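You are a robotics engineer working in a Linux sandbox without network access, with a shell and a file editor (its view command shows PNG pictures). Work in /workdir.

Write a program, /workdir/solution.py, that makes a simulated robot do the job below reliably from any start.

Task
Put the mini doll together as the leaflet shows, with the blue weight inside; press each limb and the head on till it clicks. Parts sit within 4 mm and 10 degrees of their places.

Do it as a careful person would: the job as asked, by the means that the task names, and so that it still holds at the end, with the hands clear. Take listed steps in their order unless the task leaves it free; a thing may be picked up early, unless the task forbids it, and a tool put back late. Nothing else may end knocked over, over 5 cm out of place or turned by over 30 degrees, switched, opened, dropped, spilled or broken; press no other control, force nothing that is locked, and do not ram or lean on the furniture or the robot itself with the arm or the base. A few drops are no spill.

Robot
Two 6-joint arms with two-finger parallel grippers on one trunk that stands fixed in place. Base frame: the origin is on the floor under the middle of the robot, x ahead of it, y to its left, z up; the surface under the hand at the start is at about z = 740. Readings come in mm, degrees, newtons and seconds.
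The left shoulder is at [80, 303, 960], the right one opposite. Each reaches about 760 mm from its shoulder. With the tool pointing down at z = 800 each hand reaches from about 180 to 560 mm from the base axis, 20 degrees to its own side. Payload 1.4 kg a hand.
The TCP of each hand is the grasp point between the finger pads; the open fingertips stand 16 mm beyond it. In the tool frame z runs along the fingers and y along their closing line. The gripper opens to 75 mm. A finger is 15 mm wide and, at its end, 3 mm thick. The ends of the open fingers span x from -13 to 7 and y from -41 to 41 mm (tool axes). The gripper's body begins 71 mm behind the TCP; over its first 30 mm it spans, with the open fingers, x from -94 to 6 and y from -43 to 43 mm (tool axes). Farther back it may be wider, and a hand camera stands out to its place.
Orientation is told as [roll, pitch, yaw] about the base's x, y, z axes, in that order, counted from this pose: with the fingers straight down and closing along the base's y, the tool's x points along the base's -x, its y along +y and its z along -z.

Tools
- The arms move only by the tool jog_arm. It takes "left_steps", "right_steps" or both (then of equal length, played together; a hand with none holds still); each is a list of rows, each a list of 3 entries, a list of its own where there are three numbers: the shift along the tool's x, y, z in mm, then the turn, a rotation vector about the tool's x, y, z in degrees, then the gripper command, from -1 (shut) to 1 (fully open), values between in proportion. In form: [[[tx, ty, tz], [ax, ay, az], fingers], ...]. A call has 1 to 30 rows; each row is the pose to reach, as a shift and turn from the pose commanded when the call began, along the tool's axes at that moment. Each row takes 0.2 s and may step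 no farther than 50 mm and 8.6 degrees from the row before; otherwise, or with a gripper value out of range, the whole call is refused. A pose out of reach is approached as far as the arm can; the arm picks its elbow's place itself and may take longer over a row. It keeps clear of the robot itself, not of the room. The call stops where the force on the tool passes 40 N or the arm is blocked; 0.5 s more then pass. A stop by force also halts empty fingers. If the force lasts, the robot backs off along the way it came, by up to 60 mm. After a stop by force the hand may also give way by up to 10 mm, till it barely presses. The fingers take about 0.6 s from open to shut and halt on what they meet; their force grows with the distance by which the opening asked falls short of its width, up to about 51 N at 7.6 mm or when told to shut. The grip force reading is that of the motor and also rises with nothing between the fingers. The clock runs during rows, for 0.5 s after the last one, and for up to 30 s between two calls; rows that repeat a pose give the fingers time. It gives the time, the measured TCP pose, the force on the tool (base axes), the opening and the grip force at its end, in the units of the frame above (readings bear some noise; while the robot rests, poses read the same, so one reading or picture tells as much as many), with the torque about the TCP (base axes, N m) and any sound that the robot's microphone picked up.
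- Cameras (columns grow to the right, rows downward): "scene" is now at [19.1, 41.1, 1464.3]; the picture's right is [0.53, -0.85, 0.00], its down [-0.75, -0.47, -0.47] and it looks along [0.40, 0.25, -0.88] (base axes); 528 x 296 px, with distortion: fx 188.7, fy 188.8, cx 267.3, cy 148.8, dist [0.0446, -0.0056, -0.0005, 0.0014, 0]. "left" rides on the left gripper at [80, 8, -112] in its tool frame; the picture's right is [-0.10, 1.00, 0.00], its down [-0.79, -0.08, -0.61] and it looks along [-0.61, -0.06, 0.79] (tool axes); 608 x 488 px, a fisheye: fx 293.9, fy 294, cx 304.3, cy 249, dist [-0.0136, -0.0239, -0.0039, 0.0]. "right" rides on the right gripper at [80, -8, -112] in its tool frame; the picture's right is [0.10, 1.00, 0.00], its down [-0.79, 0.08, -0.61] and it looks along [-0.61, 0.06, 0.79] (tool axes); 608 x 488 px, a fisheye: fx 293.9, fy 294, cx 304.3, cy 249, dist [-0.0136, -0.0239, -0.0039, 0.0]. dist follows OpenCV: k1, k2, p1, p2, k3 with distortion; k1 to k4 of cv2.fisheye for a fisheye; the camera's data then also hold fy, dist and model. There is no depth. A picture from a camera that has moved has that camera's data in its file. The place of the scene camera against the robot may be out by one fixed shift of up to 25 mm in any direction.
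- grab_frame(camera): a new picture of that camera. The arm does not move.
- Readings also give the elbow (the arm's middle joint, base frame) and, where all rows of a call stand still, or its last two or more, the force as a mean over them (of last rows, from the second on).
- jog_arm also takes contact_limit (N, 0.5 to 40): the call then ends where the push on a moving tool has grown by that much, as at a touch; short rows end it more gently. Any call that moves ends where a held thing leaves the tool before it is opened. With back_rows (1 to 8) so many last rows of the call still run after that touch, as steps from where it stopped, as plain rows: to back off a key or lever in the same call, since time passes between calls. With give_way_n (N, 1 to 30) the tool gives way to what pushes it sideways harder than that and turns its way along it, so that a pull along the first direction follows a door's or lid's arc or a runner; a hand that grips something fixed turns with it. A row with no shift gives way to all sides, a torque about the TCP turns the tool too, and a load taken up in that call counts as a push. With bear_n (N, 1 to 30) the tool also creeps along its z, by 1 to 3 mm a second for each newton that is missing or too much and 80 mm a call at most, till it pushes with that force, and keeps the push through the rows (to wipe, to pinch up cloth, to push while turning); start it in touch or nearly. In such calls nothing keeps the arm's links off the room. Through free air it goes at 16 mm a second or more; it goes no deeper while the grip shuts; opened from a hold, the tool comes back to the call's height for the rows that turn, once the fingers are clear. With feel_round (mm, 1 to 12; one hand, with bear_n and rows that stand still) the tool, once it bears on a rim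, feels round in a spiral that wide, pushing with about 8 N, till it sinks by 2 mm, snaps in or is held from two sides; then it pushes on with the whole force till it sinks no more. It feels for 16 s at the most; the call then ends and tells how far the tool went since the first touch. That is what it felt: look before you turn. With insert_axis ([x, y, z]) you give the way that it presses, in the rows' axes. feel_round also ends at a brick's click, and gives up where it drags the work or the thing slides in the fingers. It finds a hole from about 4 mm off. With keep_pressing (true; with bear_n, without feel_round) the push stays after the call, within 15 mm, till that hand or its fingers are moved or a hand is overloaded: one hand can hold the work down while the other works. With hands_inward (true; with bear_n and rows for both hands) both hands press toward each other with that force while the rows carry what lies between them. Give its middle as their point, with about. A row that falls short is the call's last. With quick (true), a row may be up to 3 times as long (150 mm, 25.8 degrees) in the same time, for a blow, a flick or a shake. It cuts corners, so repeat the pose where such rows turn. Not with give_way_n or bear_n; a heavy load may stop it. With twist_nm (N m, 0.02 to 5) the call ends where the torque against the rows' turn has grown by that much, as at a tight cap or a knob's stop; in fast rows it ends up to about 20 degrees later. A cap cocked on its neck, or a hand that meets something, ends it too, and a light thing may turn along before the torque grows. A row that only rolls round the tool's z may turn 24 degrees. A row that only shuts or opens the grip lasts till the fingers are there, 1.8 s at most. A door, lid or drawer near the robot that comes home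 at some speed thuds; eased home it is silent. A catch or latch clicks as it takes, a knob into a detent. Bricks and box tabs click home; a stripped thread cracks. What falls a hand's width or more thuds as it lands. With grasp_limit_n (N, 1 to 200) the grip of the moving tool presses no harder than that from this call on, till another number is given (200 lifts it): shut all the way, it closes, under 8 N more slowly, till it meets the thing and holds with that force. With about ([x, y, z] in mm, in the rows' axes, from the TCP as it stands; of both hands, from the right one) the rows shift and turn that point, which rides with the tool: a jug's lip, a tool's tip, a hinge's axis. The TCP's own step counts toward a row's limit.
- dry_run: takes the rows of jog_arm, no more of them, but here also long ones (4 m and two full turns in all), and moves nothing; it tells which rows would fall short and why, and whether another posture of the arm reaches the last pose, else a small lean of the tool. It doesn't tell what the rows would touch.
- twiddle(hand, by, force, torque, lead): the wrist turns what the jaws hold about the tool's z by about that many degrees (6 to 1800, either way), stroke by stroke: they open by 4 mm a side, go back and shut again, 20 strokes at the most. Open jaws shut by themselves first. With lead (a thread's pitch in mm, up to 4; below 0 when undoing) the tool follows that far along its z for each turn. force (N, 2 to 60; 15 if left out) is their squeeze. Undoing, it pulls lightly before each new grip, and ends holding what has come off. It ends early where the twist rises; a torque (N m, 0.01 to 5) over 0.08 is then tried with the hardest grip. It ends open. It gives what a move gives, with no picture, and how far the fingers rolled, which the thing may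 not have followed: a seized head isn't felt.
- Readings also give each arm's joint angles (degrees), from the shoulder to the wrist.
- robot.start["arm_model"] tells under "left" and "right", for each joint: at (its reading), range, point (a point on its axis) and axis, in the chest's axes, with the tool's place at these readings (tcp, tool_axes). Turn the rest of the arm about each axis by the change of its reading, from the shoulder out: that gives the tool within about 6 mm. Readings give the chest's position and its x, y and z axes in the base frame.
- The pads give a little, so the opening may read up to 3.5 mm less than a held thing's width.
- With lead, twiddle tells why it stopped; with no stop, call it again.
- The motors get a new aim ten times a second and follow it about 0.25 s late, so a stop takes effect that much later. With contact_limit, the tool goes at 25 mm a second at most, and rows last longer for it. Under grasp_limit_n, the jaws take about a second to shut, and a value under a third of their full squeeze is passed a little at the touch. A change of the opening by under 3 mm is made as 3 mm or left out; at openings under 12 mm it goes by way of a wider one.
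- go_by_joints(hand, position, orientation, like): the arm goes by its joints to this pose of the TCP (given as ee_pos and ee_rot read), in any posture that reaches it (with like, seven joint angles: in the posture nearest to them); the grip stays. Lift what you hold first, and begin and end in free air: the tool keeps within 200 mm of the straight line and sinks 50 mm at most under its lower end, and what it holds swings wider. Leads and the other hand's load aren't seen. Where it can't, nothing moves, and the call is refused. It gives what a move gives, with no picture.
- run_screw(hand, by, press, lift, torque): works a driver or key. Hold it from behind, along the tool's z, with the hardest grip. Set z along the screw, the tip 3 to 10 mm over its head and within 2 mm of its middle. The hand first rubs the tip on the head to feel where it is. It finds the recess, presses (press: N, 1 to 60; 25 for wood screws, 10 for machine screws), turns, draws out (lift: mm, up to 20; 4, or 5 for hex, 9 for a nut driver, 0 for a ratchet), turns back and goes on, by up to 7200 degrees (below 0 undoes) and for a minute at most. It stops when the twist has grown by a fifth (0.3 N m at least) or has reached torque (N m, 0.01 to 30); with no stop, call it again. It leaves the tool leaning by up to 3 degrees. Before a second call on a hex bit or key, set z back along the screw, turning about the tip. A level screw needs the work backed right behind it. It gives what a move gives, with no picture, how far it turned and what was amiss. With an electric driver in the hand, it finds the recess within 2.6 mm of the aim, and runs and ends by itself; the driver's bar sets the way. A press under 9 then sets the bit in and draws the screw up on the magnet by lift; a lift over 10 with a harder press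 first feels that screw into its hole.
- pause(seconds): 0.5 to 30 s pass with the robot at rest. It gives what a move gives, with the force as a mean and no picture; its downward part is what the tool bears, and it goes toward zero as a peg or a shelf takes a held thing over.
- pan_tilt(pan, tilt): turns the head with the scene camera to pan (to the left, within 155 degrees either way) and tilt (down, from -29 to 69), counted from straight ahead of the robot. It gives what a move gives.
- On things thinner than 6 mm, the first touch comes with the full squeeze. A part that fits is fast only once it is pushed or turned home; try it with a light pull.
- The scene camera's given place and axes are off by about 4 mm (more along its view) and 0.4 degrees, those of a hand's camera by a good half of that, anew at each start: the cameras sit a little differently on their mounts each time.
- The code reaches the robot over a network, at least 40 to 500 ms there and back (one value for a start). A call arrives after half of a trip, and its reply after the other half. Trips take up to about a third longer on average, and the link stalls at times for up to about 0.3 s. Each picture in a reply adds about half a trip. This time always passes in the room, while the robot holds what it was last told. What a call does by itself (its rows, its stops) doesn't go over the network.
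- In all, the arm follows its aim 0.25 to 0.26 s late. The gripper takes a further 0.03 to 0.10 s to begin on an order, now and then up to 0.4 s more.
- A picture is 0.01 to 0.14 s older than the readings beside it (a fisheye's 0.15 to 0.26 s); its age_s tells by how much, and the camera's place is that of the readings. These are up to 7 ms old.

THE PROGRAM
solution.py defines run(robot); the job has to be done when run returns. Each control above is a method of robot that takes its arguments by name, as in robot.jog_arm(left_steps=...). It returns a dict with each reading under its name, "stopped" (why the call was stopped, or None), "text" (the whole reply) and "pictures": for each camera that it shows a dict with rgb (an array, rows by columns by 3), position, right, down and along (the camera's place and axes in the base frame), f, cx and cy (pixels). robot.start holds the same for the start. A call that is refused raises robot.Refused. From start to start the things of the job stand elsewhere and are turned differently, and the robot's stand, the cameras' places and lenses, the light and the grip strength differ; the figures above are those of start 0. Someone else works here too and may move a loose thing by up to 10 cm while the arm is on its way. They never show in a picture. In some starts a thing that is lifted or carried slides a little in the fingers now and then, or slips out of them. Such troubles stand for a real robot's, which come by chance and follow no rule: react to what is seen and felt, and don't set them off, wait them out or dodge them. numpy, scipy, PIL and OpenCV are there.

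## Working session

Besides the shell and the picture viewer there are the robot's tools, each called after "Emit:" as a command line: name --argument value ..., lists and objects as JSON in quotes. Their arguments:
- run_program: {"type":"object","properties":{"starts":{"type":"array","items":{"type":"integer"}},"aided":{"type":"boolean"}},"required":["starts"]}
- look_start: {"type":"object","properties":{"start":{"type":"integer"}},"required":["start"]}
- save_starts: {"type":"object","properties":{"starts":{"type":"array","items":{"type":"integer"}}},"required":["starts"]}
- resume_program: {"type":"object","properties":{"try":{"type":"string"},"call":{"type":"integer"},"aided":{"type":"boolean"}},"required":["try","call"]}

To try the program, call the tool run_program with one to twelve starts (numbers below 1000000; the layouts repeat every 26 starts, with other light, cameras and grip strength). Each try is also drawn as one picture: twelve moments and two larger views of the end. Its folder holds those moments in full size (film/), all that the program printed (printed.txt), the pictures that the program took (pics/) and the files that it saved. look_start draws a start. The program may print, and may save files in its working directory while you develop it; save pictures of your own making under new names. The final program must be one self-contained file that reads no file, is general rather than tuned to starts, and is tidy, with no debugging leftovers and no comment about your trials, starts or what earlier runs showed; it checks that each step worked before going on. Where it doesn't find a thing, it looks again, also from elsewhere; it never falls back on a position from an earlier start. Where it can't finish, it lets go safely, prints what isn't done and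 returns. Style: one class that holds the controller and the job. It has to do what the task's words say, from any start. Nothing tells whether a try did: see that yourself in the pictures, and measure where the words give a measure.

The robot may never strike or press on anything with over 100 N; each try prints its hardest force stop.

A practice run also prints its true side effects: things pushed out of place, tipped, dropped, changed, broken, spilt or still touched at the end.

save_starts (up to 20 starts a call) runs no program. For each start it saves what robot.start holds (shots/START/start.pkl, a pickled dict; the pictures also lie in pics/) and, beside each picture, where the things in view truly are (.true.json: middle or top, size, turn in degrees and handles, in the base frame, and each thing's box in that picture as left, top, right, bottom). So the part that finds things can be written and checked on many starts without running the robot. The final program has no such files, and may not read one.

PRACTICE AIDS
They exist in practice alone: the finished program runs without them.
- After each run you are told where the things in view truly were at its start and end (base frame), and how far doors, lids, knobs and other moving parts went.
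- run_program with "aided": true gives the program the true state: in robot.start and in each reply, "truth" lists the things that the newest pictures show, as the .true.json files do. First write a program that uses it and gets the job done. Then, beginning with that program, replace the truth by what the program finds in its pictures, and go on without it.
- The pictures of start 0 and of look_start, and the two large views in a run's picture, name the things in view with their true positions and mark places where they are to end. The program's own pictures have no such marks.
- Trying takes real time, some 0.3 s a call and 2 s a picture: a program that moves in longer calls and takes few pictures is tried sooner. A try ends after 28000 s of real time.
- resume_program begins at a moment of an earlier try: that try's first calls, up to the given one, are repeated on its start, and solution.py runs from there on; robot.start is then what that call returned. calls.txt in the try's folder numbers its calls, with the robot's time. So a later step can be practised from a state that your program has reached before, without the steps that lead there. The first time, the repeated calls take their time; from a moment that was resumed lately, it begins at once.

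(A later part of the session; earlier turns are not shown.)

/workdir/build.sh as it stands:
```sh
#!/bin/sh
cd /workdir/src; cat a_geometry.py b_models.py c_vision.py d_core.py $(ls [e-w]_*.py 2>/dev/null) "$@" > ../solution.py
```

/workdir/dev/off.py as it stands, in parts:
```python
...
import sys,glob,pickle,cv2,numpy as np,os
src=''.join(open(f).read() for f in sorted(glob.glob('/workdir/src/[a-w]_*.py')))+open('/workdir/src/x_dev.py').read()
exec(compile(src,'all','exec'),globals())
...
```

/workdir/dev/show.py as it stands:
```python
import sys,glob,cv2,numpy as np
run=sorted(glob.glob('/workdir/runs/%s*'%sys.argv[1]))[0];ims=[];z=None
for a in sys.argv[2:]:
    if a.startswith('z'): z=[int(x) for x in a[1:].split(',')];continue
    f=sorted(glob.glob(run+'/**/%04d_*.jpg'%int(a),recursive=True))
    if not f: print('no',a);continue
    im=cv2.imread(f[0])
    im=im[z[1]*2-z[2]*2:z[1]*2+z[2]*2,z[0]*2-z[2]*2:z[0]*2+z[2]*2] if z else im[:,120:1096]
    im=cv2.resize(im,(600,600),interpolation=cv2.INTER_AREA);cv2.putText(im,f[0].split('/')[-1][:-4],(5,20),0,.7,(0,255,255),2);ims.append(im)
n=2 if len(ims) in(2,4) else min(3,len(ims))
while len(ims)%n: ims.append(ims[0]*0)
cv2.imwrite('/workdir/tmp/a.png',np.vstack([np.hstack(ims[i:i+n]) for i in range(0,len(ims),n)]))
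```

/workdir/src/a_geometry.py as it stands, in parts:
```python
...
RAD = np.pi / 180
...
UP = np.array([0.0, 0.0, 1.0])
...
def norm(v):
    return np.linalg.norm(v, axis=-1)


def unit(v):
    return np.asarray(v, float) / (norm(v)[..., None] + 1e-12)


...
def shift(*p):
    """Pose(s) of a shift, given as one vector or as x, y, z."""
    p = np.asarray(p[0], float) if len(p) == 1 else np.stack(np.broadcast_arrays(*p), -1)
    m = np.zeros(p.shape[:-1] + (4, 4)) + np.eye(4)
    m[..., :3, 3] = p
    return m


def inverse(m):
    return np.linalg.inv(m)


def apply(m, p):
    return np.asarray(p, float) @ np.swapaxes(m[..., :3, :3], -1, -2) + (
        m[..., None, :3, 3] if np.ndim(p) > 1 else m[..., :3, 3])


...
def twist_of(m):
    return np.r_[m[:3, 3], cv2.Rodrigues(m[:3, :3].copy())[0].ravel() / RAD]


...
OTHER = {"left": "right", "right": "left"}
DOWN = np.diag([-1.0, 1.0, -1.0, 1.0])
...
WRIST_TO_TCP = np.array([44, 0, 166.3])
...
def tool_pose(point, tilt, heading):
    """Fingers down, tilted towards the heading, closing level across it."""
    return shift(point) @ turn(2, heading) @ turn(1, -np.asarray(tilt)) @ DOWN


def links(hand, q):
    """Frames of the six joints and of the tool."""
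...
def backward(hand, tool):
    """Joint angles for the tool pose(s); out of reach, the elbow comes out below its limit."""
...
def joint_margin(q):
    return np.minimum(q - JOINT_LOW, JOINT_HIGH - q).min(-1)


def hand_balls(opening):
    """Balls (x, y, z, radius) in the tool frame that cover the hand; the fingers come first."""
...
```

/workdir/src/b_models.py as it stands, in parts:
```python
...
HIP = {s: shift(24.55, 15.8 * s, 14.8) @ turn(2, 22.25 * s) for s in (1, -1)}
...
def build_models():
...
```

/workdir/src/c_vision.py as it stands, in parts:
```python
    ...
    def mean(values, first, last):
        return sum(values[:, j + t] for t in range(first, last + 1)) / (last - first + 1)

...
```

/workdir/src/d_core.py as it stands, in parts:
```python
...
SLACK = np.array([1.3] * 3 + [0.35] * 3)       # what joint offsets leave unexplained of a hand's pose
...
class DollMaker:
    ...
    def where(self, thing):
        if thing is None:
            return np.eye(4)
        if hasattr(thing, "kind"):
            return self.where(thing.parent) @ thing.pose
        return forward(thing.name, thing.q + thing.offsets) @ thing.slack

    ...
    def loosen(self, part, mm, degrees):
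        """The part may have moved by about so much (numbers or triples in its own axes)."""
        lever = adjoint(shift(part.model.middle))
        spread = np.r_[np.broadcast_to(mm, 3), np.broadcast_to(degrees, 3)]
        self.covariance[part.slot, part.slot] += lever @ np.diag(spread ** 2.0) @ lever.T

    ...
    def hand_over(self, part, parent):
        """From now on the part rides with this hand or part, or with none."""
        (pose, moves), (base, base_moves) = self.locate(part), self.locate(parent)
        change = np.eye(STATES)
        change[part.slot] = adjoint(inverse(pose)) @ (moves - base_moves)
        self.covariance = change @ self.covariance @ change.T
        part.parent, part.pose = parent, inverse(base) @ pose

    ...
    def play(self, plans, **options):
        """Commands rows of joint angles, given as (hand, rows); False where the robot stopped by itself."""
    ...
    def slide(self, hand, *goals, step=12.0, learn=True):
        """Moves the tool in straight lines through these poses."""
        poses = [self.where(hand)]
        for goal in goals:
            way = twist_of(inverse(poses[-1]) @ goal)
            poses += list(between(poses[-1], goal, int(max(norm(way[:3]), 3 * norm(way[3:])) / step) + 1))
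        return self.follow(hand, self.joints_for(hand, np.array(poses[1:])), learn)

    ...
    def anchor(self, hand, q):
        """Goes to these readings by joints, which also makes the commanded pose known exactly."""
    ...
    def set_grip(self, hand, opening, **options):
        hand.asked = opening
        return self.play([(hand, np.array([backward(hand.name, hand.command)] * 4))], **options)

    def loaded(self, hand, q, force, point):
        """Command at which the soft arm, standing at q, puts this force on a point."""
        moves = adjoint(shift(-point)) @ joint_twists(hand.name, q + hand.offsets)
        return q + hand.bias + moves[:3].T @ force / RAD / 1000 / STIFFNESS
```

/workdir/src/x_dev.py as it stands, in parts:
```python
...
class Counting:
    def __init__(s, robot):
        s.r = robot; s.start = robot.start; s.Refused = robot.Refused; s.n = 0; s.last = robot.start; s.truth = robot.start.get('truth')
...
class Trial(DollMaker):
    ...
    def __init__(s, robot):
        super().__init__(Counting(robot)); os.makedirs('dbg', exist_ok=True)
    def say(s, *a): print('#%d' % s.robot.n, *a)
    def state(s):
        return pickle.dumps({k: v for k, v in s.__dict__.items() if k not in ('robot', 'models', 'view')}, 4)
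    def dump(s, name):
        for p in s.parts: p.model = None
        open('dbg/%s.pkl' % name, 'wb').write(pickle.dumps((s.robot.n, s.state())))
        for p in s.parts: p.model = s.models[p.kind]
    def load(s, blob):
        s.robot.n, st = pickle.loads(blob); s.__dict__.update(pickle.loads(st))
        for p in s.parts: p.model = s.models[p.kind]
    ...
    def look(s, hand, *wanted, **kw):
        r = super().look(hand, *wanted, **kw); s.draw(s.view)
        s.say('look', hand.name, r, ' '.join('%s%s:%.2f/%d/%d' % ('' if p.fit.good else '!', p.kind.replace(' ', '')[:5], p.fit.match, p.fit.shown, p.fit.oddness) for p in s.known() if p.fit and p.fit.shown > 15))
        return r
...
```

```bash
cd /workdir; cat > tmp/c.py <<'E'
import sys,re; sys.path.insert(0,'dev')
from off import *
data=pickle.load(open(glob.glob('runs/021*/**/guard.pkl',recursive=True)[0],'rb'))
print(data[0][2]); print(data[12][2]); print(data[13][2]);print(data[16][2])
def balls(P,op,sel): b=hand_balls(op)[sel]; return np.c_[apply(P,b[:,:3]),b[:,3]]
def gap(a,b): return (norm(a[:,None,:3]-b[None,:,:3])-a[:,None,3]-b[None,:,3]).min()
S={'fing':slice(0,44),'palm':slice(44,60),'w105':slice(60,61),'w135':slice(61,62),'w165':slice(62,63),'box':slice(63,64),'cam':slice(64,69)}
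R=[]
for PL,PR,t in data:
    m=re.findall(r'\(row (\d+): ([^;]*);',t)
    if not m: continue
    k=min(int(x[0]) for x in m)-1
    R.append([[min(gap(balls(PL[k],38,S[a]),balls(PR[k],38,S[b])),gap(balls(PL[k],38,S[b]),balls(PR[k],38,S[a]))) for b in S] for a in S])
R=np.array(R); print(list(S)); print(R.mean(0).round()); print(R.std(0).round())
E
python3 tmp/c.py
```

```text
left hand would fall short: row 7, 8, 9 (row 7: the arm would meet the other arm; short by 5.0 mm and 1.0 degrees; another posture of the arm reaches the last pose)
right hand would fall short: row 8, 9 (row 8: the arm would meet the other arm; short by 10.0 mm and 2.0 degrees; another posture of the arm reaches the last pose)
every row is in reach
every row is in reach
left hand would fall short: row 13, 14, 15 (row 13: the arm would meet the other arm; short by 7.0 mm and 1.0 degrees; another posture of the arm reaches the last pose)
right hand would fall short: row 14, 15 (row 14: the arm would meet the other arm; short by 9.0 mm and 2.0 degrees; another posture of the arm reaches the last pose)
['fing', 'palm', 'w105', 'w135', 'w165', 'box', 'cam']
[[ 12.   1.  14.  22.  34.   1.  65.]
 [  1.  24.  39.  46.  53.  23.  74.]
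 [ 14.  39.  65.  69.  78.  43. 103.]
 [ 22.  46.  69.  94. 102.  66. 115.]
 [ 34.  53.  78. 102. 127.  79. 130.]
 [  1.  23.  43.  66.  79.  59.  85.]
 [ 65.  74. 103. 115. 130.  85. 163.]]
[[37. 32. 27. 21. 18. 22. 25.]
 [32. 41. 40. 34. 30. 34. 28.]
 [27. 40. 41. 33. 26. 39. 26.]
 [21. 34. 33. 34. 28. 40. 21.]
 [18. 30. 26. 28. 29. 36. 17.]
 [22. 34. 39. 40. 36. 49. 21.]
 [25. 28. 26. 21. 17. 21. 27.]]
```

```bash
cd /workdir; cat > tmp/c.py <<'E'
import sys,re; sys.path.insert(0,'dev')
from off import *
data=pickle.load(open(glob.glob('runs/021*/**/guard.pkl',recursive=True)[0],'rb'))
A={'right':tool_pose((480, -120, 850), 45, 70),'left':tool_pose((480, 120, 850), 45, -70)}
def balls(P,op,sel): b=hand_balls(op)[sel]; return np.c_[apply(P,b[:,:3]),b[:,3]]
def gap(a,b): return (norm(a[:,None,:3]-b[None,:,:3])-a[:,None,3]-b[None,:,3]).min()
S={'fing':slice(0,44),'palm':slice(44,60),'w105':slice(60,61),'w135':slice(61,62),'w165':slice(62,63),'box':slice(63,64),'cam':slice(64,69)}
R=[]
for PL,PR,t in data:
    for h,k in re.findall(r'(\w+) hand would fall short: [^(]*\(row (\d+)',t):
        P=(PL if h=='left' else PR)[int(k)-1]; O=A[OTHER[h]]
        R.append([[gap(balls(P,38,S[a]),balls(O,75,S[b])) for b in S] for a in S])
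R=np.array(R); print(len(R),list(S)); print(R.mean(0).round()); print(R.std(0).round())
print([t[:150] for _,_,t in data[40:50]])
E
python3 tmp/c.py
```

```text
100 ['fing', 'palm', 'w105', 'w135', 'w165', 'box', 'cam']
[[ 69. 101. 128. 152. 177. 126. 181.]
 [ 77. 104. 133. 156. 180. 130. 188.]
 [107. 132. 161. 185. 210. 155. 217.]
 [124. 144. 176. 198. 222. 167. 234.]
 [143. 160. 194. 215. 237. 182. 252.]
 [ 90. 112. 142. 164. 188. 133. 200.]
 [169. 192. 222. 246. 270. 217. 277.]]
[[26. 36. 36. 36. 36. 42. 31.]
 [24. 33. 32. 33. 33. 37. 29.]
 [24. 31. 30. 30. 31. 33. 28.]
 [25. 29. 28. 28. 28. 30. 27.]
 [28. 29. 29. 29. 28. 29. 28.]
 [24. 30. 29. 29. 30. 32. 28.]
 [25. 30. 29. 29. 29. 32. 27.]]
['every row is in reach', 'right hand would fall short: row 22, 23, 24, 25 (row 22: the arm would meet the other arm; short by 8.0 mm and 2.0 degrees; another posture of the arm', 'left hand would fall short: row 24, 25 (row 24: the arm would meet the other arm; short by 7.0 mm and 1.0 degrees; another posture of the arm reaches ', 'every row is in reach', 'every row is in reach', 'left hand would fall short: row 24 (row 24: the arm would meet the other arm; short by 4.0 mm and 1.0 degrees; another posture of the arm reaches the ', 'every row is in reach', 'every row is in reach', 'left hand would fall short: row 14 (row 14: the arm would meet the other arm; short by 3.0 mm and 1.0 degrees; another posture of the arm reaches the ', 'every row is in reach']
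```

```bash
cd /workdir; cat > tmp/c.py <<'E'
import sys,re; sys.path.insert(0,'dev')
from off import *
data=pickle.load(open(glob.glob('runs/021*/**/guard.pkl',recursive=True)[0],'rb'))
def balls(P,op,sel): b=hand_balls(op)[sel]; return np.c_[apply(P,b[:,:3]),b[:,3]]
def gap(a,b): return (norm(a[:,None,:3]-b[None,:,:3])-a[:,None,3]-b[None,:,3]).min()
S={'fing':slice(0,44),'palm':slice(44,60),'w105':slice(60,61),'w135':slice(61,62),'w165':slice(62,63),'box':slice(63,64),'cam':slice(64,69)}
for i,(PL,PR,t) in enumerate(data):
    m=re.findall(r'(\w+) hand would fall short: row ([^(]*)\(row (\d+)',t)
    g=[gap(balls(PL[k],38,slice(44,64)),balls(PR[k],38,slice(44,64))) for k in range(30)]
    if i%2==0: print(i,[(a[0],b) for a,b,c in m],' '.join('%.0f'%x for x in g[::2]))
E
python3 tmp/c.py | cut -c1-200
```

```text
0 [('l', '7, 8, 9 '), ('r', '8, 9 ')] 25 15 -5 -12 -18 -21 -23 -29 -13 -2 9 25 43 62 81
2 [('r', '7, 8 ')] 25 18 8 12 12 12 22 30 34 46 62 81 102 123 145
4 [('l', '8, 9, 10 '), ('r', '10 ')] 25 15 -5 -10 -14 -21 -17 -22 -3 21 46 62 78 95 112
6 [('l', '10, 11 '), ('r', '10, 11 ')] 25 18 9 13 15 18 34 49 70 92 109 127 146 166 187
8 [('l', '10, 11, 12 '), ('r', '11, 12 ')] 24 15 -4 -9 -14 -15 -6 -2 14 35 58 81 105 123 140
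10 [] 24 18 11 18 24 32 52 69 91 116 143 162 181 201 221
12 [] 24 13 -6 -21 -29 -23 -28 -34 -24 -14 -6 1 8 19 33
14 [] 24 15 4 8 10 10 14 23 33 49 58 69 82 97 113
16 [('l', '13, 14, 15 '), ('r', '14, 15 ')] 35 25 5 -11 -15 -16 -16 -18 -16 -10 6 24 43 54 65
18 [('l', '17, 18 '), ('r', '16, 17 ')] 35 26 15 18 25 31 38 49 61 77 96 116 129 143 158
20 [('l', '15, 16, 17 '), ('r', '16, 17 ')] 41 31 14 4 4 4 5 6 8 12 23 38 55 73 91
22 [] 41 33 26 32 40 49 57 72 84 101 120 141 163 178 193
24 [] 24 15 -3 -19 -21 -27 -30 -32 -36 -27 -25 -21 -19 -15 -5
26 [] 24 17 7 7 10 13 17 22 23 31 44 60 65 74 84
28 [('l', '17 ')] 42 33 16 1 -10 -11 -14 -17 -24 -21 -19 -2 8 21 24
30 [('l', '19, 20, 21 '), ('r', '20, 21 ')] 42 35 25 24 31 38 45 51 55 63 75 89 105 121 130
32 [] 55 47 32 20 12 10 9 7 2 -1 -3 6 17 28 40
34 [] 55 49 41 42 49 57 64 72 80 88 100 114 129 146 163
36 [] 30 22 7 -8 -21 -29 -31 -35 -40 -40 -39 -47 -34 -46 -38
38 [('l', '26, 27 '), ('r', '14, 15, 16, 17, 18, 19, 20, 21, 22, 23, 24, 25, 26 ')] 30 24 14 10 13 14 17 19 19 19 24 33 44 54 58
40 [] 52 44 30 17 5 -5 -14 -19 -26 -30 -32 -25 -19 -18 -18
42 [('l', '24, 25 '), ('r', '23, 24 ')] 52 46 37 34 36 42 46 49 51 53 57 64 73 84 97
44 [] 68 62 49 37 26 18 9 3 -1 -8 -16 -18 -25 -12 -4
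46 [] 68 63 56 53 55 61 66 72 75 78 82 89 98 108 120
48 [('l', '14 ')] 40 32 16 0 -12 -23 -36 -31 -39 -38 -43 -49 -47 -47 -51
50 [('l', '13 ')] 40 34 23 17 11 7 9 9 9 10 7 7 12 20 30
52 [] 65 57 41 26 11 -3 -15 -20 -25 -27 -34 -41 -43 -46 -44
54 [] 65 59 49 43 42 39 38 40 41 41 41 40 42 46 53
56 [] 83 76 61 46 32 18 4 -8 -16 -20 -23 -33 -42 -37 -39
58 [('l', '23, 24, 25 '), ('r', '24 ')] 83 78 69 64 62 62 62 64 65 65 65 65 66 70 76
60 [('l', '4, 5 '), ('r', '3, 4 ')] -3 -2 -11 -17 -17 -21 -17 -9 4 21 40 60 80 99 117
62 [] -3 1 1 4 10 15 19 31 48 68 89 111 133 156 178
64 [('l', '3, 4, 5 '), ('r', '4, 5 ')] -4 -4 -9 -15 -12 -17 -3 19 43 57 74 91 109 128 146
66 [('l', '6 '), ('r', '4, 5 ')] -4 1 6 9 22 32 52 74 91 111 131 152 173 194 215
68 [('l', '7, 8 '), ('r', '6, 7 ')] -2 -2 -7 -14 -9 -4 10 30 53 76 100 119 136 154 171
70 [] -2 3 9 15 32 48 69 95 122 144 164 185 206 227 248
72 [] -7 -7 -12 -21 -26 -27 -29 -18 -11 -6 5 20 36 53 70
74 [('l', '5, 6, 7 '), ('r', '6, 7 ')] -7 -1 1 4 10 17 27 35 42 55 70 86 104 123 141
76 [('l', '9, 10 '), ('r', '8, 9 ')] 1 -1 -7 -15 -21 -14 -22 -12 7 27 41 52 65 78 93
78 [('l', '12, 13 '), ('r', '11, 12 ')] 1 5 11 15 21 33 44 61 82 99 113 128 145 162 179
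80 [] 9 6 3 0 -0 2 2 7 21 38 56 75 93 106 119
82 [] 9 13 22 30 37 52 65 82 102 124 147 162 179 195 212
84 [('l', '8, 9 '), ('r', '7, 8 ')] -7 -8 -17 -22 -24 -35 -27 -28 -28 -23 -23 -16 -4 10 25
86 [('l', '11, 12 '), ('r', '8, 9, 10, 11 ')] -7 -2 3 5 5 12 16 27 40 45 53 64 77 91 106
88 [] 7 3 -2 -8 -13 -11 -22 -27 -22 -7 10 19 24 32 42
90 [('l', '15, 16 '), ('r', '14, 15 ')] 7 9 15 21 26 34 39 49 63 79 97 107 118 131 144
92 [] 21 17 14 10 9 7 3 -1 -1 6 17 31 46 61 69
94 [] 21 23 31 39 45 53 62 71 84 100 118 136 152 164 177
96 [] -2 -5 -17 -23 -30 -36 -41 -33 -45 -37 -40 -41 -35 -25 -11
98 [] -2 1 0 4 6 9 9 14 24 37 40 45 52 61 72
100 [('l', '13, 14 '), ('r', '12, 13 ')] 16 11 4 -2 -8 -14 -22 -29 -34 -25 -16 -16 -13 -15 -12
102 [] 16 17 23 28 32 35 37 39 46 57 69 83 93 100 109
104 [('r', '17 ')] 35 30 22 18 14 9 1 -4 -14 -15 -18 -11 -0 12 19
106 [('r', '20 ')] 35 35 39 45 51 56 60 63 69 78 90 103 117 131 141
108 [('r', '10 ')] 5 -2 -16 -28 -28 -37 -43 -42 -40 -49 -53 -56 -63 -49 -47
110 [] 5 1 -3 0 0 -0 0 -0 6 14 25 26 29 35 42
112 [] 30 23 10 0 -10 -19 -24 -37 -36 -40 -45 -36 -42 -36 -35
114 [] 30 29 25 25 28 30 30 29 31 35 42 51 61 71 76
116 [('l', '15 '), ('r', '14, 15 ')] 50 43 30 20 13 2 -5 -18 -23 -25 -35 -27 -25 -28 -27
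118 [] 50 48 48 48 50 52 53 53 54 57 62 70 78 89 99
```

```bash
cd /workdir; cat > tmp/c.py <<'E'
import sys,re; sys.path.insert(0,'dev')
from off import *
data=pickle.load(open(glob.glob('runs/021*/**/guard.pkl',recursive=True)[0],'rb'))
A={'right':tool_pose((480, -120, 850), 45, 70),'left':tool_pose((480, 120, 850), 45, -70)}
B=hand_balls(38)
for mode in ('co','fixed'):
  X=[];Y=[]
  for i,(PL,PR,t) in enumerate(data):
    m={a:[int(x) for x in b.split(',')] for a,b in re.findall(r'(\w+) hand would fall short: row ([^(]*)\(row',t)}
    for h,P,O in (('left',PL,PR),('right',PR,PL)):
        for k in range(30):
            a=apply(P[k],B[:,:3]); b=apply(O[k] if mode=='co' else A[OTHER[h]],B[:,:3])
            X.append(norm(a[:,None]-b[None]).astype(np.float32)); Y.append(k+1 in m.get(h,[]))
  X=np.array(X);Y=np.array(Y)
  hi=np.percentile(X[Y],90,axis=0); fp=(X[~Y]<hi).mean(0)
  for o in np.argsort(fp.ravel())[:6]:
    i,j=np.unravel_index(o,fp.shape); print(mode,B[i],B[j],hi[i,j],fp[i,j],Y.mean())
for i in (0,16,42,58,106,38):
    PL,PR,t=data[i]; m=re.findall(r'(\w+) hand would fall short: row ([^(]*)\(row (\d+)',t); k=int(m[0][2])-1
    print(i,m,backward('left',PL[k]),backward('right',PR[k]),PL[k,:3,3],PR[k,:3,3])
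E
python3 tmp/c.py | cut -c1-300
```

```text
co [ 4.  20.5 12.5  3.6] [-2.  21.   7.   4.2] 209.66335 0.6717831014201693 0.03180555555555555
co [ 4.  20.5 12.5  3.6] [ 4.  20.5 12.5  3.6] 212.04036 0.6739348730454741 0.03180555555555555
co [-2.  21.   7.   4.2] [ 4.  20.5 12.5  3.6] 210.30017 0.6740783244871611 0.03180555555555555
co [ 4.  20.5 12.5  3.6] [ 2.5 21.5  0.   4.8] 207.27003 0.674939033137283 0.03180555555555555
co [ 4.  20.5 12.5  3.6] [ 3.  21.   7.   4.2] 211.3589 0.67651699899584 0.03180555555555555
co [-2.  21.   7.   4.2] [-2.  21.   7.   4.2] 210.35503 0.6768039018792139 0.03180555555555555
fixed [ -44.    0. -105.   33.] [ -2.  -21.    7.    4.2] 201.22054 0.5904461339836465 0.03180555555555555
fixed [ -85.    0. -103.   24.] [-33. -25. -33.   9.] 181.14214 0.5921675512838904 0.03180555555555555
fixed [ -44.    0. -105.   33.] [  3.  -21.    7.    4.2] 205.20169 0.5934586142590733 0.03180555555555555
fixed [-66.  28. -56.  10.] [ 3.  21.   7.   4.2] 175.32344 0.5938889685841343 0.03180555555555555
fixed [-86.  28. -62.  10.] [-11.   23.5 -20.    7.5] 176.0528 0.5954669344426912 0.03180555555555555
fixed [ -44.    0. -105.   33.] [  2.5 -21.5   0.    4.8] 207.11855 0.598192511834744 0.03180555555555555
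0 [('left', '7, 8, 9 ', '7'), ('right', '8, 9 ', '8')] [36.6  45.58 93.42 10.55 78.11 -7.21] [ 31.08  33.82 129.05 -39.63  78.53  -9.68] [442.22 -19.76 772.04] [450.97 -34.14 795.87]
16 [('left', '13, 14, 15 ', '13'), ('right', '14, 15 ', '14')] [ 35.92  43.44 106.78  -8.78  58.45 -15.43] [ 26.86  34.5  122.43 -38.74  61.82 -23.12] [403.85 -44.22 768.94] [480.31 -16.15 831.91]
42 [('left', '24, 25 ', '24'), ('right', '23, 24 ', '23')] [ 31.25  54.97 101.33  15.68  55.96 -37.39] [ 25.33  40.04 105.52 -18.87  32.94 -48.04] [353.69  38.81 681.88] [472.61  30.06 855.76]
58 [('left', '23, 24, 25 ', '23'), ('right', '24 ', '24')] [ 26.62  58.3   97.09  13.52  46.79 -50.68] [ 24.33  47.93  91.59  10.58  23.97 -66.22] [391.87  34.04 681.19] [454.44  27.14 826.06]
106 [('right', '20 ', '20')] [ 28.19  50.96 108.4    2.31  50.1  -33.54] [ 28.06  35.37  99.85  -8.34  38.97 -43.7 ] [371.93  32.91 700.5 ] [476.42  46.85 896.8 ]
38 [('left', '26, 27 ', '26'), ('right', '14, 15, 16, 17, 18, 19, 20, 21, 22, 23, 24, 25, 26 ', '14')] [ 34.81  59.27  88.35  29.89  61.75 -39.79] [ 25.95  39.85 105.15 -20.45  31.34 -48.04] [361.91  24.38 685.09] [470.49  38.79 865.29]
```

```bash
cd /workdir; cat > resume.sh <<'E'
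#!/bin/sh
# resume.sh RUN STATE files...
r=$(ls -d runs/$1* | head -1); f=$(find $r -name "$2.pkl" | head -1); shift; shift
python3 -c "import base64,zlib;print('\nimport base64,zlib\nBLOB=zlib.decompress(base64.b64decode(%r))'%base64.b64encode(zlib.compress(open('$f','rb').read())).decode())" > src/z_blob.py
./build.sh x_dev.py z_blob.py "$@"
E
chmod +x resume.sh
python3 - <<'E'
s=open('/workdir/src/x_dev.py').read()
s=s.replace("""        super().__init__(Counting(robot)); os.makedirs('dbg', exist_ok=True)
""","""        os.makedirs('dbg', exist_ok=True)
        if 'BLOB' in globals():
            s.robot = Counting(robot); s.models = build_models(); s.load(BLOB)
        else: super().__init__(Counting(robot))
""")
open('/workdir/src/x_dev.py','w').write(s)
E
cat > src/e12.py <<'E'


def run(robot):
    s = Trial(robot); L, R = s.hands; torso = s.torso
    leg = [p for p in s.parts if p.parent is R][0]
    def limb_goal(d, y=0, z=0): return s.where(torso) @ HIP[-1] @ shift(d, y, z) @ inverse(leg.pose)
    def rel(): return twist_of(inverse(s.where(torso) @ HIP[-1]) @ s.where(leg))
    def slacken(k):
        for h in s.hands:
            i = np.arange(6, 12) + h.slot.start; s.covariance[i, i] += (k * SLACK) ** 2
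    def see(k=.7): slacken(k); a = rel(); s.look(L, torso, leg); s.say('read', a, 'seen', rel())
    seat = s.where(torso) @ HIP[-1]; ax = -seat[:3, 0]; pt = seat[:3, 3]; base = s.where(torso)[:3, 3]
    qL = L.q.copy(); cL = backward('left', L.command)
    def down(x): return s.loaded(L, qL, -UP * x, base) - qL - L.bias
    s.play([(L, np.array([cL + down(x) for x in np.linspace(0, 10, 6)]))]); cL = cL + down(10); see()
    aim = np.zeros(2)
    for k in range(10):
        s.slide(R, limb_goal(17, *aim), step=4, learn=False)
        s.slide(R, limb_goal(3, *aim), step=1.2, learn=False); see()
        r = rel()
        if r[0] < 5.5: break
        aim -= .7 * r[1:3]; print('aim', aim)
    s.dump('in')
    cR = backward('right', R.command); qR = R.q.copy(); f0 = 0
    def push(fs): return s.play([(R, np.array([cR + s.loaded(R, qR, ax * x, pt) - qR - R.bias for x in fs])), (L, np.array([cL + s.loaded(L, qL, -ax * x * .3, pt) - qL - L.bias + down(.7 * x) for x in fs]))])
    for f in (2, 4, 6, 8, 10, 12, 14, 16, 18):
        ok = push(np.r_[np.linspace(f0, f, 5)[1:], f]); f0 = f; click = 'click' in s.sounds
        s.say('f', f, R.force, L.force, 'dqL', L.q - qL, 'dqR', R.q - qR); s.loosen(leg, .3, .5); s.loosen(torso, .3, .5); see()
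        if not ok or click: break
    if ok: push(np.linspace(f0, 0, 10))
    see(2)
    s.set_grip(R, 45); s.hand_over(leg, torso); s.loosen(leg, 1, 3); see()
    s.slide(R, shift(0, 0, 80) @ s.where(R)); see()
    s.play([(L, np.linspace(backward('left', L.command), qL, 10))])
    s.slide(L, shift(0, 0, 8) @ s.where(L)); s.loosen(leg, 1, 3); see(); s.dump('end')
E
./resume.sh 019 ready e12.py
```

```text
(no output)
```

Emit:
resume_program --try "019_start13" --call 67 --aided true

```text
start 13: the program ran to its end; ended at 134 s after 29 calls; force stops 0; side effects: md torso is still touched; picture: runs/022_start13/film.png
truly, at the start (base frame, mm): mini doll torso middle [491.0, 185.0, 788.0], turned 13.0 degrees; body weight middle [683.0, -12.0, 781.0], turned 3.0 degrees; mini doll leg middle [511.0, 100.0, 758.0], turned -18.0 degrees; mini doll leg middle [472.0, -202.0, 758.0], turned 7.0 degrees; mini doll arm middle [627.0, 139.0, 750.0], turned 150.0 degrees; mini doll arm middle [666.0, -172.0, 750.0], turned -169.0 degrees; mini doll head middle [676.0, -291.0, 774.0], turned 17.0 degrees
truly, at the end (base frame, mm): mini doll torso middle [484.0, -31.0, 789.0], turned -35.0 degrees; body weight middle [683.0, -12.0, 781.0], turned 3.0 degrees; mini doll leg middle [511.0, 100.0, 758.0], turned -18.0 degrees; mini doll leg middle [421.0, -68.0, 759.0], turned -177.0 degrees; mini doll arm middle [627.0, 139.0, 750.0], turned 150.0 degrees; mini doll arm middle [666.0, -172.0, 750.0], turned -169.0 degrees; mini doll head middle [676.0, -291.0, 774.0], turned 17.0 degrees; magnetic soother middle [686.0, -74.0, 748.0], turned -96.0 degrees; leaflet middle [878.0, -186.0, 873.0], turned -92.0 degrees
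 look left True torso:0.77/421/0 weigh:0.98/205/0 leg:0.59/199/0 sooth:0.78/65/0
#78 read [ 4.3  -0.12  0.26 -0.17 -0.26 -0.01] seen [ 4.42 -0.34  0.23 -0.23 -0.12 -0.07]
#79 f 2 [-2.2 -1.6 -0.2] [ 0.5 -1.  15.8] dqL [ 0.12  0.07  0.44  0.06 -0.13 -0.08] dqR [-0.07  0.11 -0.25 -0.05 -0.14 -0.1 ]
#80 look left True torso:0.78/402/0 weigh:0.98/204/1 leg:0.63/183/1 sooth:0.80/65/0
#80 read [ 1.79  0.46  1.24 -0.04  0.17 -0.02] seen [ 1.63 -0.83  0.93 -0.16 -0.3   0.05]
#81 f 4 [-4.4 -2.4  0.7] [-1.5  0.4 18.3] dqL [ 0.12  0.19  0.33  0.22 -0.29 -0.11] dqR [-0.05  0.22 -0.53 -0.09 -0.04 -0.07]
#82 look left True torso:0.78/394/0 weigh:0.98/204/0 leg:0.59/180/1 sooth:0.77/65/0
#82 read [-0.72 -0.26  2.23 -0.01  0.08  0.08] seen [ 0.52 -0.75  1.   -0.11 -0.29  0.18]
#83 f 6 [-5.9 -2.6  0.7] [-0.6  0.6 19. ] dqL [ 0.29  0.09  0.65 -0.08 -0.38 -0.04] dqR [-0.07  0.23 -0.62 -0.11  0.04 -0.07]
#84 look left True torso:0.79/390/0 weigh:0.98/204/3 leg:0.58/182/2 sooth:0.76/65/0
#84 read [-2.21 -0.57  1.88 -0.15 -0.1   0.26] seen [ 0.16 -0.99  1.12 -0.24 -0.36  0.11]
#85 f 8 [-6.3 -3.6  0.6] [-0.9  0.5 20.6] dqL [ 0.41  0.18  0.71  0.1  -0.43  0.01] dqR [ 0.01  0.28 -0.62 -0.37  0.02 -0.07]
#86 look left True torso:0.78/391/0 weigh:0.98/204/3 leg:0.56/190/2 sooth:0.76/65/0
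#86 read [-2.3  -0.68  2.9   0.04  0.01  0.31] seen [-0.12 -1.31  1.29 -0.33 -0.38  0.24]
#87 STOPPED stopped in row 2 (left hand): the arm was blocked (arm near the other arm); the commanded pose is now the measured one
#87 f 10 [ 0.1 -0.4 -0.5] [0.7 0.4 3.7] dqL [ 0.23 -0.24  0.4  -0.8  -0.34 -0.12] dqR [ 0.    0.29 -0.53  0.43  0.04 -0.08]
#88 look left False torso:0.71/462/0 weigh:0.66/205/0 !leg:0.02/211/0 !sooth:0.06/67/0
#88 read [ 7.99 -7.72 -8.02 -1.82 -1.97  0.13] seen [ 7.55 -7.49 -7.85 -1.75 -2.04  0.19]
#89 look left True torso:0.71/458/0 weigh:0.98/205/3 leg:0.59/168/10 sooth:0.77/65/0
#89 read [ 7.55 -7.49 -7.85 -1.75 -2.04  0.19] seen [ 3.55 -0.22 -0.36 -0.9   0.2  -0.47]
#91 look left True torso:0.79/402/0 weigh:0.98/205/0 leg:0.56/197/0 sooth:0.75/65/0
#91 read [ 1.51 -0.38  1.29 -0.87  0.7  -0.44] seen [ 1.61 -0.77  0.33 -1.12  0.51 -0.67]
#93 look left True torso:0.79/398/0 weigh:0.97/205/0 leg:0.74/351/0 sooth:0.75/65/0
#93 read [ 1.61 -0.77  0.33 -1.12  0.51 -0.67] seen [ 1.58 -0.81  0.43  0.66  1.01 -0.19]
#96 look left True torso:0.80/399/0 weigh:0.98/203/0 leg:0.73/343/4 sooth:0.81/66/0
#96 read [ 1.58 -0.81  0.43  0.66  1.01 -0.19] seen [ 0.91 -1.79  1.07  3.07  2.49  3.17]
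```

```bash
cd /workdir; head -14 runs/022_start13/printed.txt | cut -c1-200; python3 dev/show.py 022 z230,190,100 78 80 86 89 93 96
```

```text
#69 look left True torso:0.76/445/0 weigh:0.97/204/5 leg:0.56/254/5 sooth:0.78/65/0
#69 read [6.74 1.72 3.24 0.75 1.06 0.12] seen [ 7.68 -0.41  0.86  0.38  0.77  0.12]
#72 look left True torso:0.75/441/0 weigh:0.98/204/0 leg:0.56/199/0 sooth:0.76/65/0
#72 read [ 6.29 -0.38 -1.63 -0.05 -0.44  0.06] seen [ 6.5  -0.66 -1.24 -0.17 -0.26 -0.04]
aim [0.46 0.87]
#75 look left True torso:0.76/432/0 weigh:0.98/205/0 leg:0.53/219/0 sooth:0.77/65/0
#75 read [ 6.08  0.68 -1.02 -0.1  -0.34 -0.02] seen [ 6.2  -0.3  -0.99 -0.15 -0.18 -0.04]
aim [0.67 1.56]
#78 look left True torso:0.77/421/0 weigh:0.98/205/0 leg:0.59/199/0 sooth:0.78/65/0
#78 read [ 4.3  -0.12  0.26 -0.17 -0.26 -0.01] seen [ 4.42 -0.34  0.23 -0.23 -0.12 -0.07]
#79 f 2 [-2.2 -1.6 -0.2] [ 0.5 -1.  15.8] dqL [ 0.12  0.07  0.44  0.06 -0.13 -0.08] dqR [-0.07  0.11 -0.25 -0.05 -0.14 -0.1 ]
#80 look left True torso:0.78/402/0 weigh:0.98/204/1 leg:0.63/183/1 sooth:0.80/65/0
#80 read [ 1.79  0.46  1.24 -0.04  0.17 -0.02] seen [ 1.63 -0.83  0.93 -0.16 -0.3   0.05]
#81 f 4 [-4.4 -2.4  0.7] [-1.5  0.4 18.3] dqL [ 0.12  0.19  0.33  0.22 -0.29 -0.11] dqR [-0.05  0.22 -0.53 -0.09 -0.04 -0.07]
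```

View /workdir/tmp/a.png

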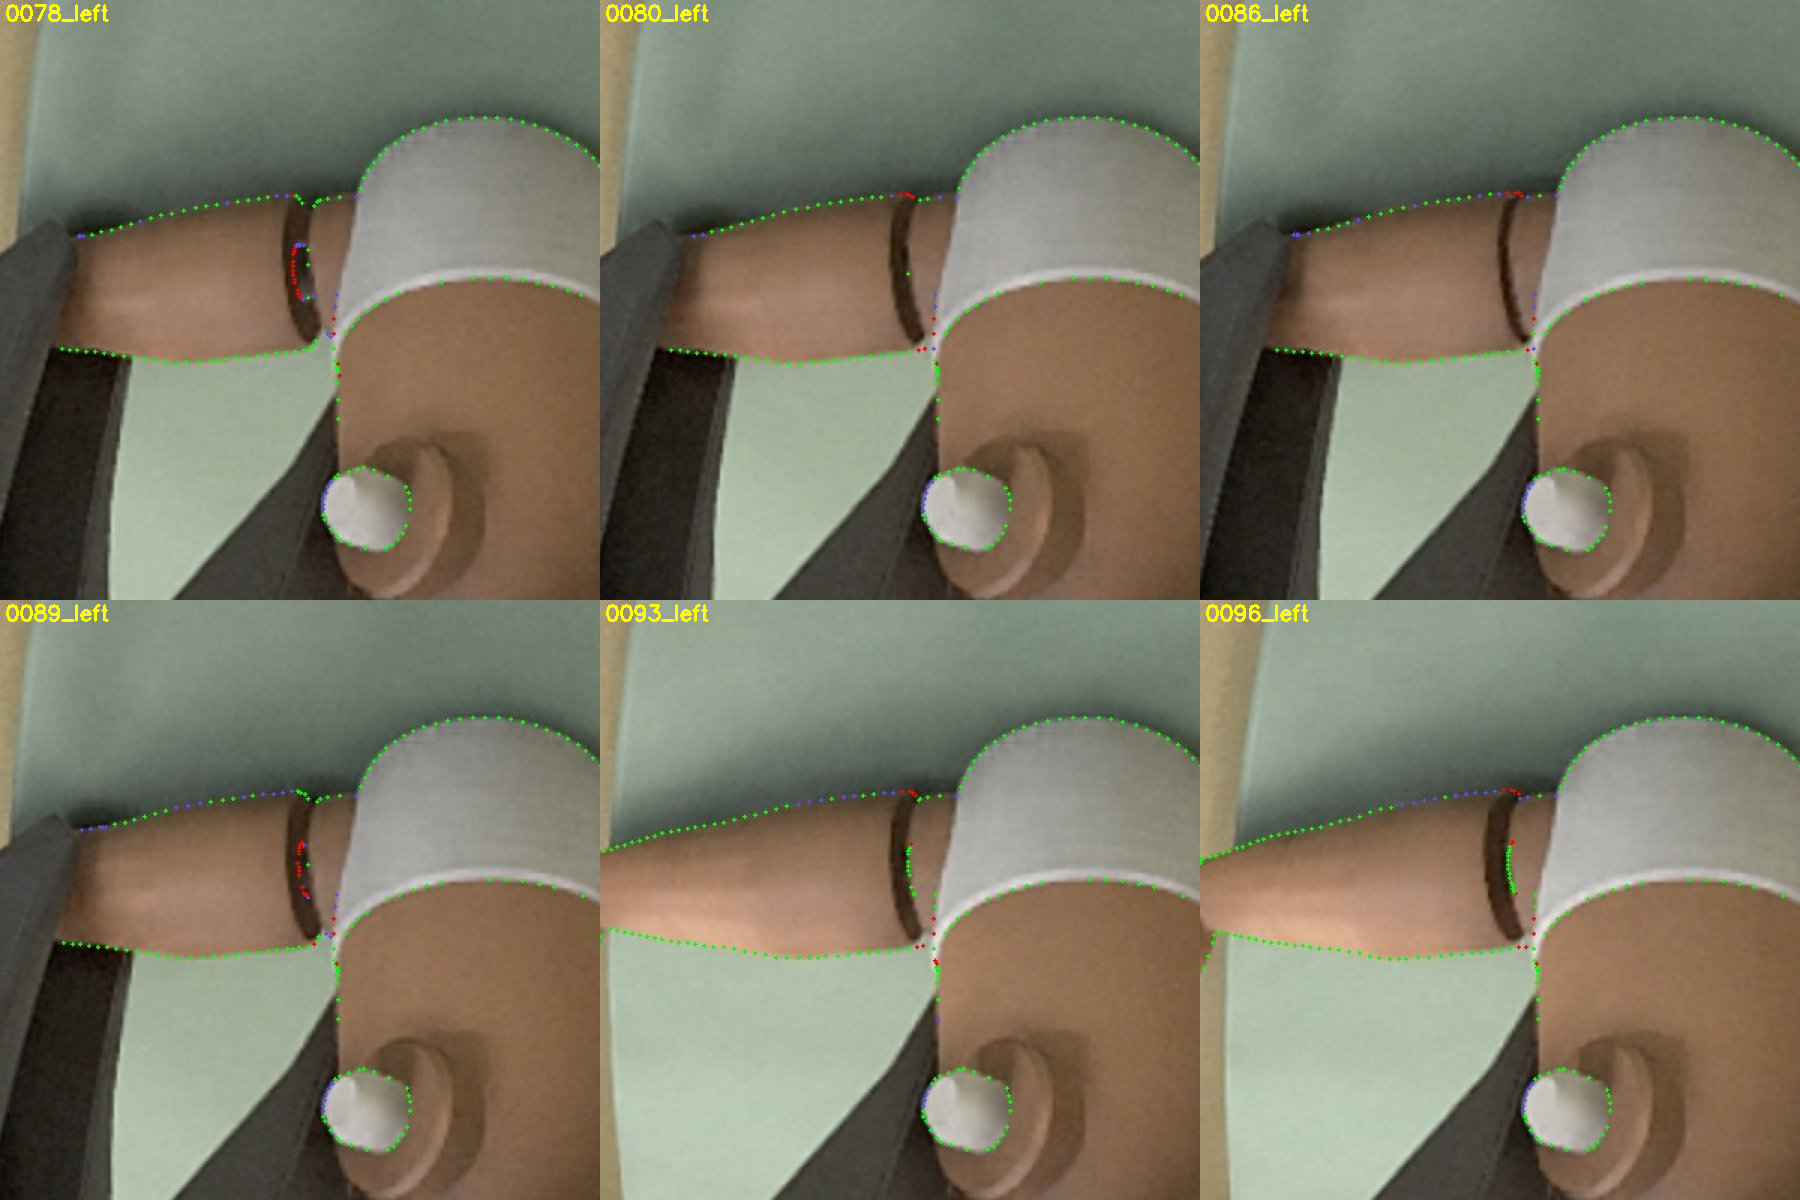

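```bash
cd /workdir; cat > src/e11.py <<'E'


def run(robot):
    import re
    s = Trial(robot); L, R = s.hands
    rng = np.random.default_rng(1); data = []
    B0 = tool_pose((450, -200, 950), 55, 60)
    s.anchor(R, backward('right', B0))
    for A in (tool_pose((450, 0, 930), 65, -70), tool_pose((450, 0, 930), 45, -50)):
        s.anchor(L, backward('left', A))
        for k in range(150):
            while True:
                h = rng.uniform(35, 100); t = rng.uniform(40, 90); d = unit(np.array([np.cos(h * RAD), np.sin(h * RAD), 0]) + rng.normal(0, .25, 3))
                c = A[:3, 3] + rng.normal(0, 1, 3) * [35, 10, 45] + [0, 0, 30]
                P = np.array([tool_pose(c + d * x, t, h) for x in np.r_[-200, np.linspace(-70, 210, 29)]])
                if joint_margin(backward('right', P)).min() > 3: break
            rows = [[t[:3].tolist(), t[3:].tolist(), 1] for t in map(twist_of, inverse(R.command) @ P)]
            data.append((A, P, robot.dry_run(right_steps=rows)['text']))
    pickle.dump(data, open('guard.pkl', 'wb'))
E
./build.sh x_dev.py e11.py
```

```text
(no output)
```

Emit:
run_program --starts '[13]' --aided true

```text
start 13: the program ran to its end; ended at 58 s after 303 calls; force stops 0; side effects: none; picture: runs/023_start13/film.png
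truly, at the start (base frame, mm): mini doll torso middle [491.0, 185.0, 788.0], turned 13.0 degrees; body weight middle [683.0, -12.0, 781.0], turned 3.0 degrees; mini doll leg middle [511.0, 100.0, 758.0], turned -18.0 degrees; mini doll leg middle [472.0, -202.0, 758.0], turned 7.0 degrees; mini doll arm middle [627.0, 139.0, 750.0], turned 150.0 degrees; mini doll arm middle [666.0, -172.0, 750.0], turned -169.0 degrees; mini doll head middle [676.0, -291.0, 774.0], turned 17.0 degrees
truly, at the end (base frame, mm): mini doll torso middle [491.0, 185.0, 788.0], turned 13.0 degrees; body weight middle [683.0, -12.0, 781.0], turned 3.0 degrees; mini doll leg middle [511.0, 100.0, 758.0], turned -18.0 degrees; mini doll leg middle [472.0, -202.0, 758.0], turned 7.0 degrees; mini doll arm middle [627.0, 139.0, 750.0], turned 150.0 degrees; mini doll arm middle [666.0, -172.0, 750.0], turned -169.0 degrees; mini doll head middle [676.0, -291.0, 774.0], turned 17.0 degrees; magnetic soother middle [686.0, -74.0, 748.0], turned -96.0 degrees; leaflet middle [878.0, -186.0, 873.0], turned -92.0 degrees
```

```bash
cd /workdir; cat > tmp/c.py <<'E'
import sys,re; sys.path.insert(0,'dev')
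from off import *
data=pickle.load(open(glob.glob('runs/023*/**/guard.pkl',recursive=True)[0],'rb'))
for A,P,t in data[:14]: print(t[:230])
def balls(P,op,sel): b=hand_balls(op)[sel]; return np.c_[apply(P,b[:,:3]),b[:,3]]
def gap(a,b): return (norm(a[:,None,:3]-b[None,:,:3])-a[:,None,3]-b[None,:,3]).min()
S={'fing':slice(0,44),'palm':slice(44,60),'w105':slice(60,61),'w135':slice(61,62),'w165':slice(62,63),'box':slice(63,64),'cam':slice(64,69)}
R=[]
for A,P,t in data:
    m=re.findall(r'\(row (\d+): the arm would meet the other arm; short by ([\d.]+)',t)
    if not m: continue
    k=int(m[0][0])-1; Q=shift(-unit(P[2,:3,3]-P[1,:3,3])*float(m[0][1]))@P[k]
    R.append([[min(gap(balls(A,75,S[a]),balls(Q,75,S[b])),gap(balls(A,75,S[b]),balls(Q,75,S[a]))) for b in S] for a in S])
R=np.array(R); print(len(R),list(S)); print(R.mean(0).round()); print(R.std(0).round())
E
python3 tmp/c.py
```

```text
every row is in reach
right hand would fall short: row 19, 20, 21, 22, 23, 24, 25, 26, 27, 28, 29, 30 (row 19: the arm would meet the other arm; short by 8.0 mm and 0.0 degrees; no clear posture reaches the last pose from here)
right hand would fall short: row 20, 21, 22, 23, 24, 25, 26, 27, 28, 29, 30 (row 20: the arm would meet the other arm; short by 13.0 mm and 0.0 degrees; no clear posture reaches the last pose from here)
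right hand would fall short: row 20, 21, 22, 23, 24, 25, 26, 27, 28, 29, 30 (row 20: the arm would meet the other arm; short by 12.0 mm and 0.0 degrees; no clear posture reaches the last pose from here)
right hand would fall short: row 18, 19, 20, 21, 22, 23, 24, 25, 26, 27, 28, 29, 30 (row 18: the arm would meet the other arm; short by 7.0 mm and 0.0 degrees; no clear posture reaches the last pose from here)
right hand would fall short: row 18, 19, 20, 21, 22, 23, 24, 25, 26, 27, 28, 29, 30 (row 18: the arm would meet the other arm; short by 9.0 mm and 0.0 degrees; no clear posture reaches the last pose from here; it does with the too
right hand would fall short: row 16, 17, 18, 19, 20, 21, 22, 23, 24, 25, 26, 27, 28, 29, 30 (row 16: the arm would meet the other arm; short by 4.0 mm and 0.0 degrees; no clear posture reaches the last pose from here)
right hand would fall short: row 19, 20, 21, 22, 23, 24, 25, 26, 27, 28, 29, 30 (row 19: the arm would meet the other arm; short by 7.0 mm and 0.0 degrees; no clear posture reaches the last pose from here)
right hand would fall short: row 21, 22, 23, 24, 25, 26, 27, 28, 29, 30 (row 21: the arm would meet the other arm; short by 6.0 mm and 0.0 degrees; no clear posture reaches the last pose from here)
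right hand would fall short: row 20, 21, 22, 23, 24, 25, 26, 27, 28, 29, 30 (row 20: the arm would meet the other arm; short by 11.0 mm and 0.0 degrees; no clear posture reaches the last pose from here)
right hand would fall short: row 16, 17, 18, 19, 20, 21, 22, 23, 24, 25, 26, 27, 28, 29, 30 (row 16: the arm would meet the other arm; short by 5.0 mm and 0.0 degrees; no clear posture reaches the last pose from here)
right hand would fall short: row 16, 17, 18, 19, 20, 21, 22, 23, 24, 25, 26, 27, 28, 29, 30 (row 16: the arm would meet the other arm; short by 7.0 mm and 0.0 degrees; no clear posture reaches the last pose from here)
right hand would fall short: row 21, 22, 23, 24, 25, 26, 27, 28, 29, 30 (row 21: the arm would meet the other arm; short by 7.0 mm and 0.0 degrees; no clear posture reaches the last pose from here)
right hand would fall short: row 20, 21, 22, 23, 24, 25, 26, 27, 28, 29, 30 (row 20: the arm would meet the other arm; short by 10.0 mm and 0.0 degrees; no clear posture reaches the last pose from here)
287 ['fing', 'palm', 'w105', 'w135', 'w165', 'box', 'cam']
[[ -2. -16. -20.  -4.  16.  -7.  19.]
 [-16. -13.   0.  18.  36.  -5.  46.]
 [-20.   0.  28.  43.  63.  16.  72.]
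 [ -4.  18.  43.  68.  86.  36.  93.]
 [ 16.  36.  63.  86. 111.  57. 115.]
 [ -7.  -5.  16.  36.  57.  22.  70.]
 [ 19.  46.  72.  93. 115.  70. 127.]]
[[11.  8. 14. 10.  8. 14. 16.]
 [ 8. 17. 21. 17. 15. 20. 14.]
 [14. 21. 20. 16. 14. 18. 15.]
 [10. 17. 16. 16. 15. 18. 12.]
 [ 8. 15. 14. 15. 16. 18. 11.]
 [14. 20. 18. 18. 18. 25. 15.]
 [16. 14. 15. 12. 11. 15. 15.]]
```

```bash
cd /workdir; cat > tmp/c.py <<'E'
import sys,re; sys.path.insert(0,'dev')
from off import *
from scipy.optimize import least_squares
data=pickle.load(open(glob.glob('runs/023*/**/guard.pkl',recursive=True)[0],'rb'))
R=[]
for A,P,t in data:
    m=re.findall(r'\(row (\d+): the arm would meet the other arm; short by ([\d.]+)',t)
    if not m: continue
    k=int(m[0][0])-1; Q=shift(-unit(P[2,:3,3]-P[1,:3,3])*float(m[0][1]))@P[k]
    R.append((A,Q))
A=np.array([r[0] for r in R]);Q=np.array([r[1] for r in R])
for op in (75,38,0):
  B=hand_balls(op)
  for frame in (6,4):
    FA=links('left',backward('left',A))[frame];FQ=links('right',backward('right',Q))[frame]
    if frame==4: FA=FA@DOWN@shift(WRIST_TO_TCP); FQ=FQ@DOWN@shift(WRIST_TO_TCP)
    X=np.concatenate([apply(inverse(FA)@Q,B[:,:3]),apply(inverse(FQ)@A,B[:,:3])],1); r=np.r_[B[:,3],B[:,3]]
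    def g(p):
        d=np.c_[np.hypot(X[...,0]-p[0],X[...,1]*p[3]).ravel()-p[2],(X[...,2]-p[1]).ravel()]
        return ((norm(np.maximum(d,0))+np.minimum(d.max(1),0)).reshape(len(X),-1)-r-p[4])
    o=least_squares(lambda p:g(p).min(1),[-44,-165,28,1,10],loss='soft_l1',f_scale=2)
    print(op,frame,o.x,o.fun.std(),np.percentile(o.fun,[2,10,50,90,98]),np.bincount(g(o.x).argmin(1)%len(B)%(22),minlength=22))
E
python3 tmp/c.py
```

```text
75 6 [ -50.42 -140.81   10.84    0.9    20.64] 6.976779915538292 [-6.1  -3.86 -0.24 11.21 23.78] [  2   1   5   0   4   0   0  10   2   0   9   0   1  41   7   9  37  42 110   1   3   3]
75 4 [ -53.36 -170.61   26.23    1.75   47.99] 6.3449744406286275 [-8.33 -5.73 -0.09  5.39 15.79] [  2   0   8   0   5   0   0  11   0   1  18   0   1  26   5   1  11  18 172   1   3   4]
38 6 [-94.04 -88.19   7.84   0.22 -15.92] 4.821733437423175 [-8.63 -5.31 -0.18  6.3  11.56] [ 2  0  0  0  5  3  1  5 15  2  4 18 34 15 12 34 59 14  5 43  2 14]
38 4 [ -80.27 -150.03 -203.58   -0.25  203.62] 5.525821396564972 [-8.56 -4.76  0.05  6.22 18.82] [ 6  1  1  1  5  0  0  6 10  2  2 10 19 15  9 34 73 20 21 39  1 12]
0 6 [-102.86  -77.17    9.26    0.19  -19.72] 5.5367752312592815 [-10.38  -5.85  -0.21   6.78  16.16] [ 1  0  0  3 11  4  1  8 12  0  5 17 16 20 18 27 58 18  7 55  0  6]
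0 4 [-93.76 -60.1   35.29  -0.19 -42.94] 5.8989528997188 [-8.15 -5.57 -0.22  7.67 18.52] [ 4  0  0 10  9  0  1  1 14  1  4 27 31 17 18 23 52 14  6 54  0  1]
```

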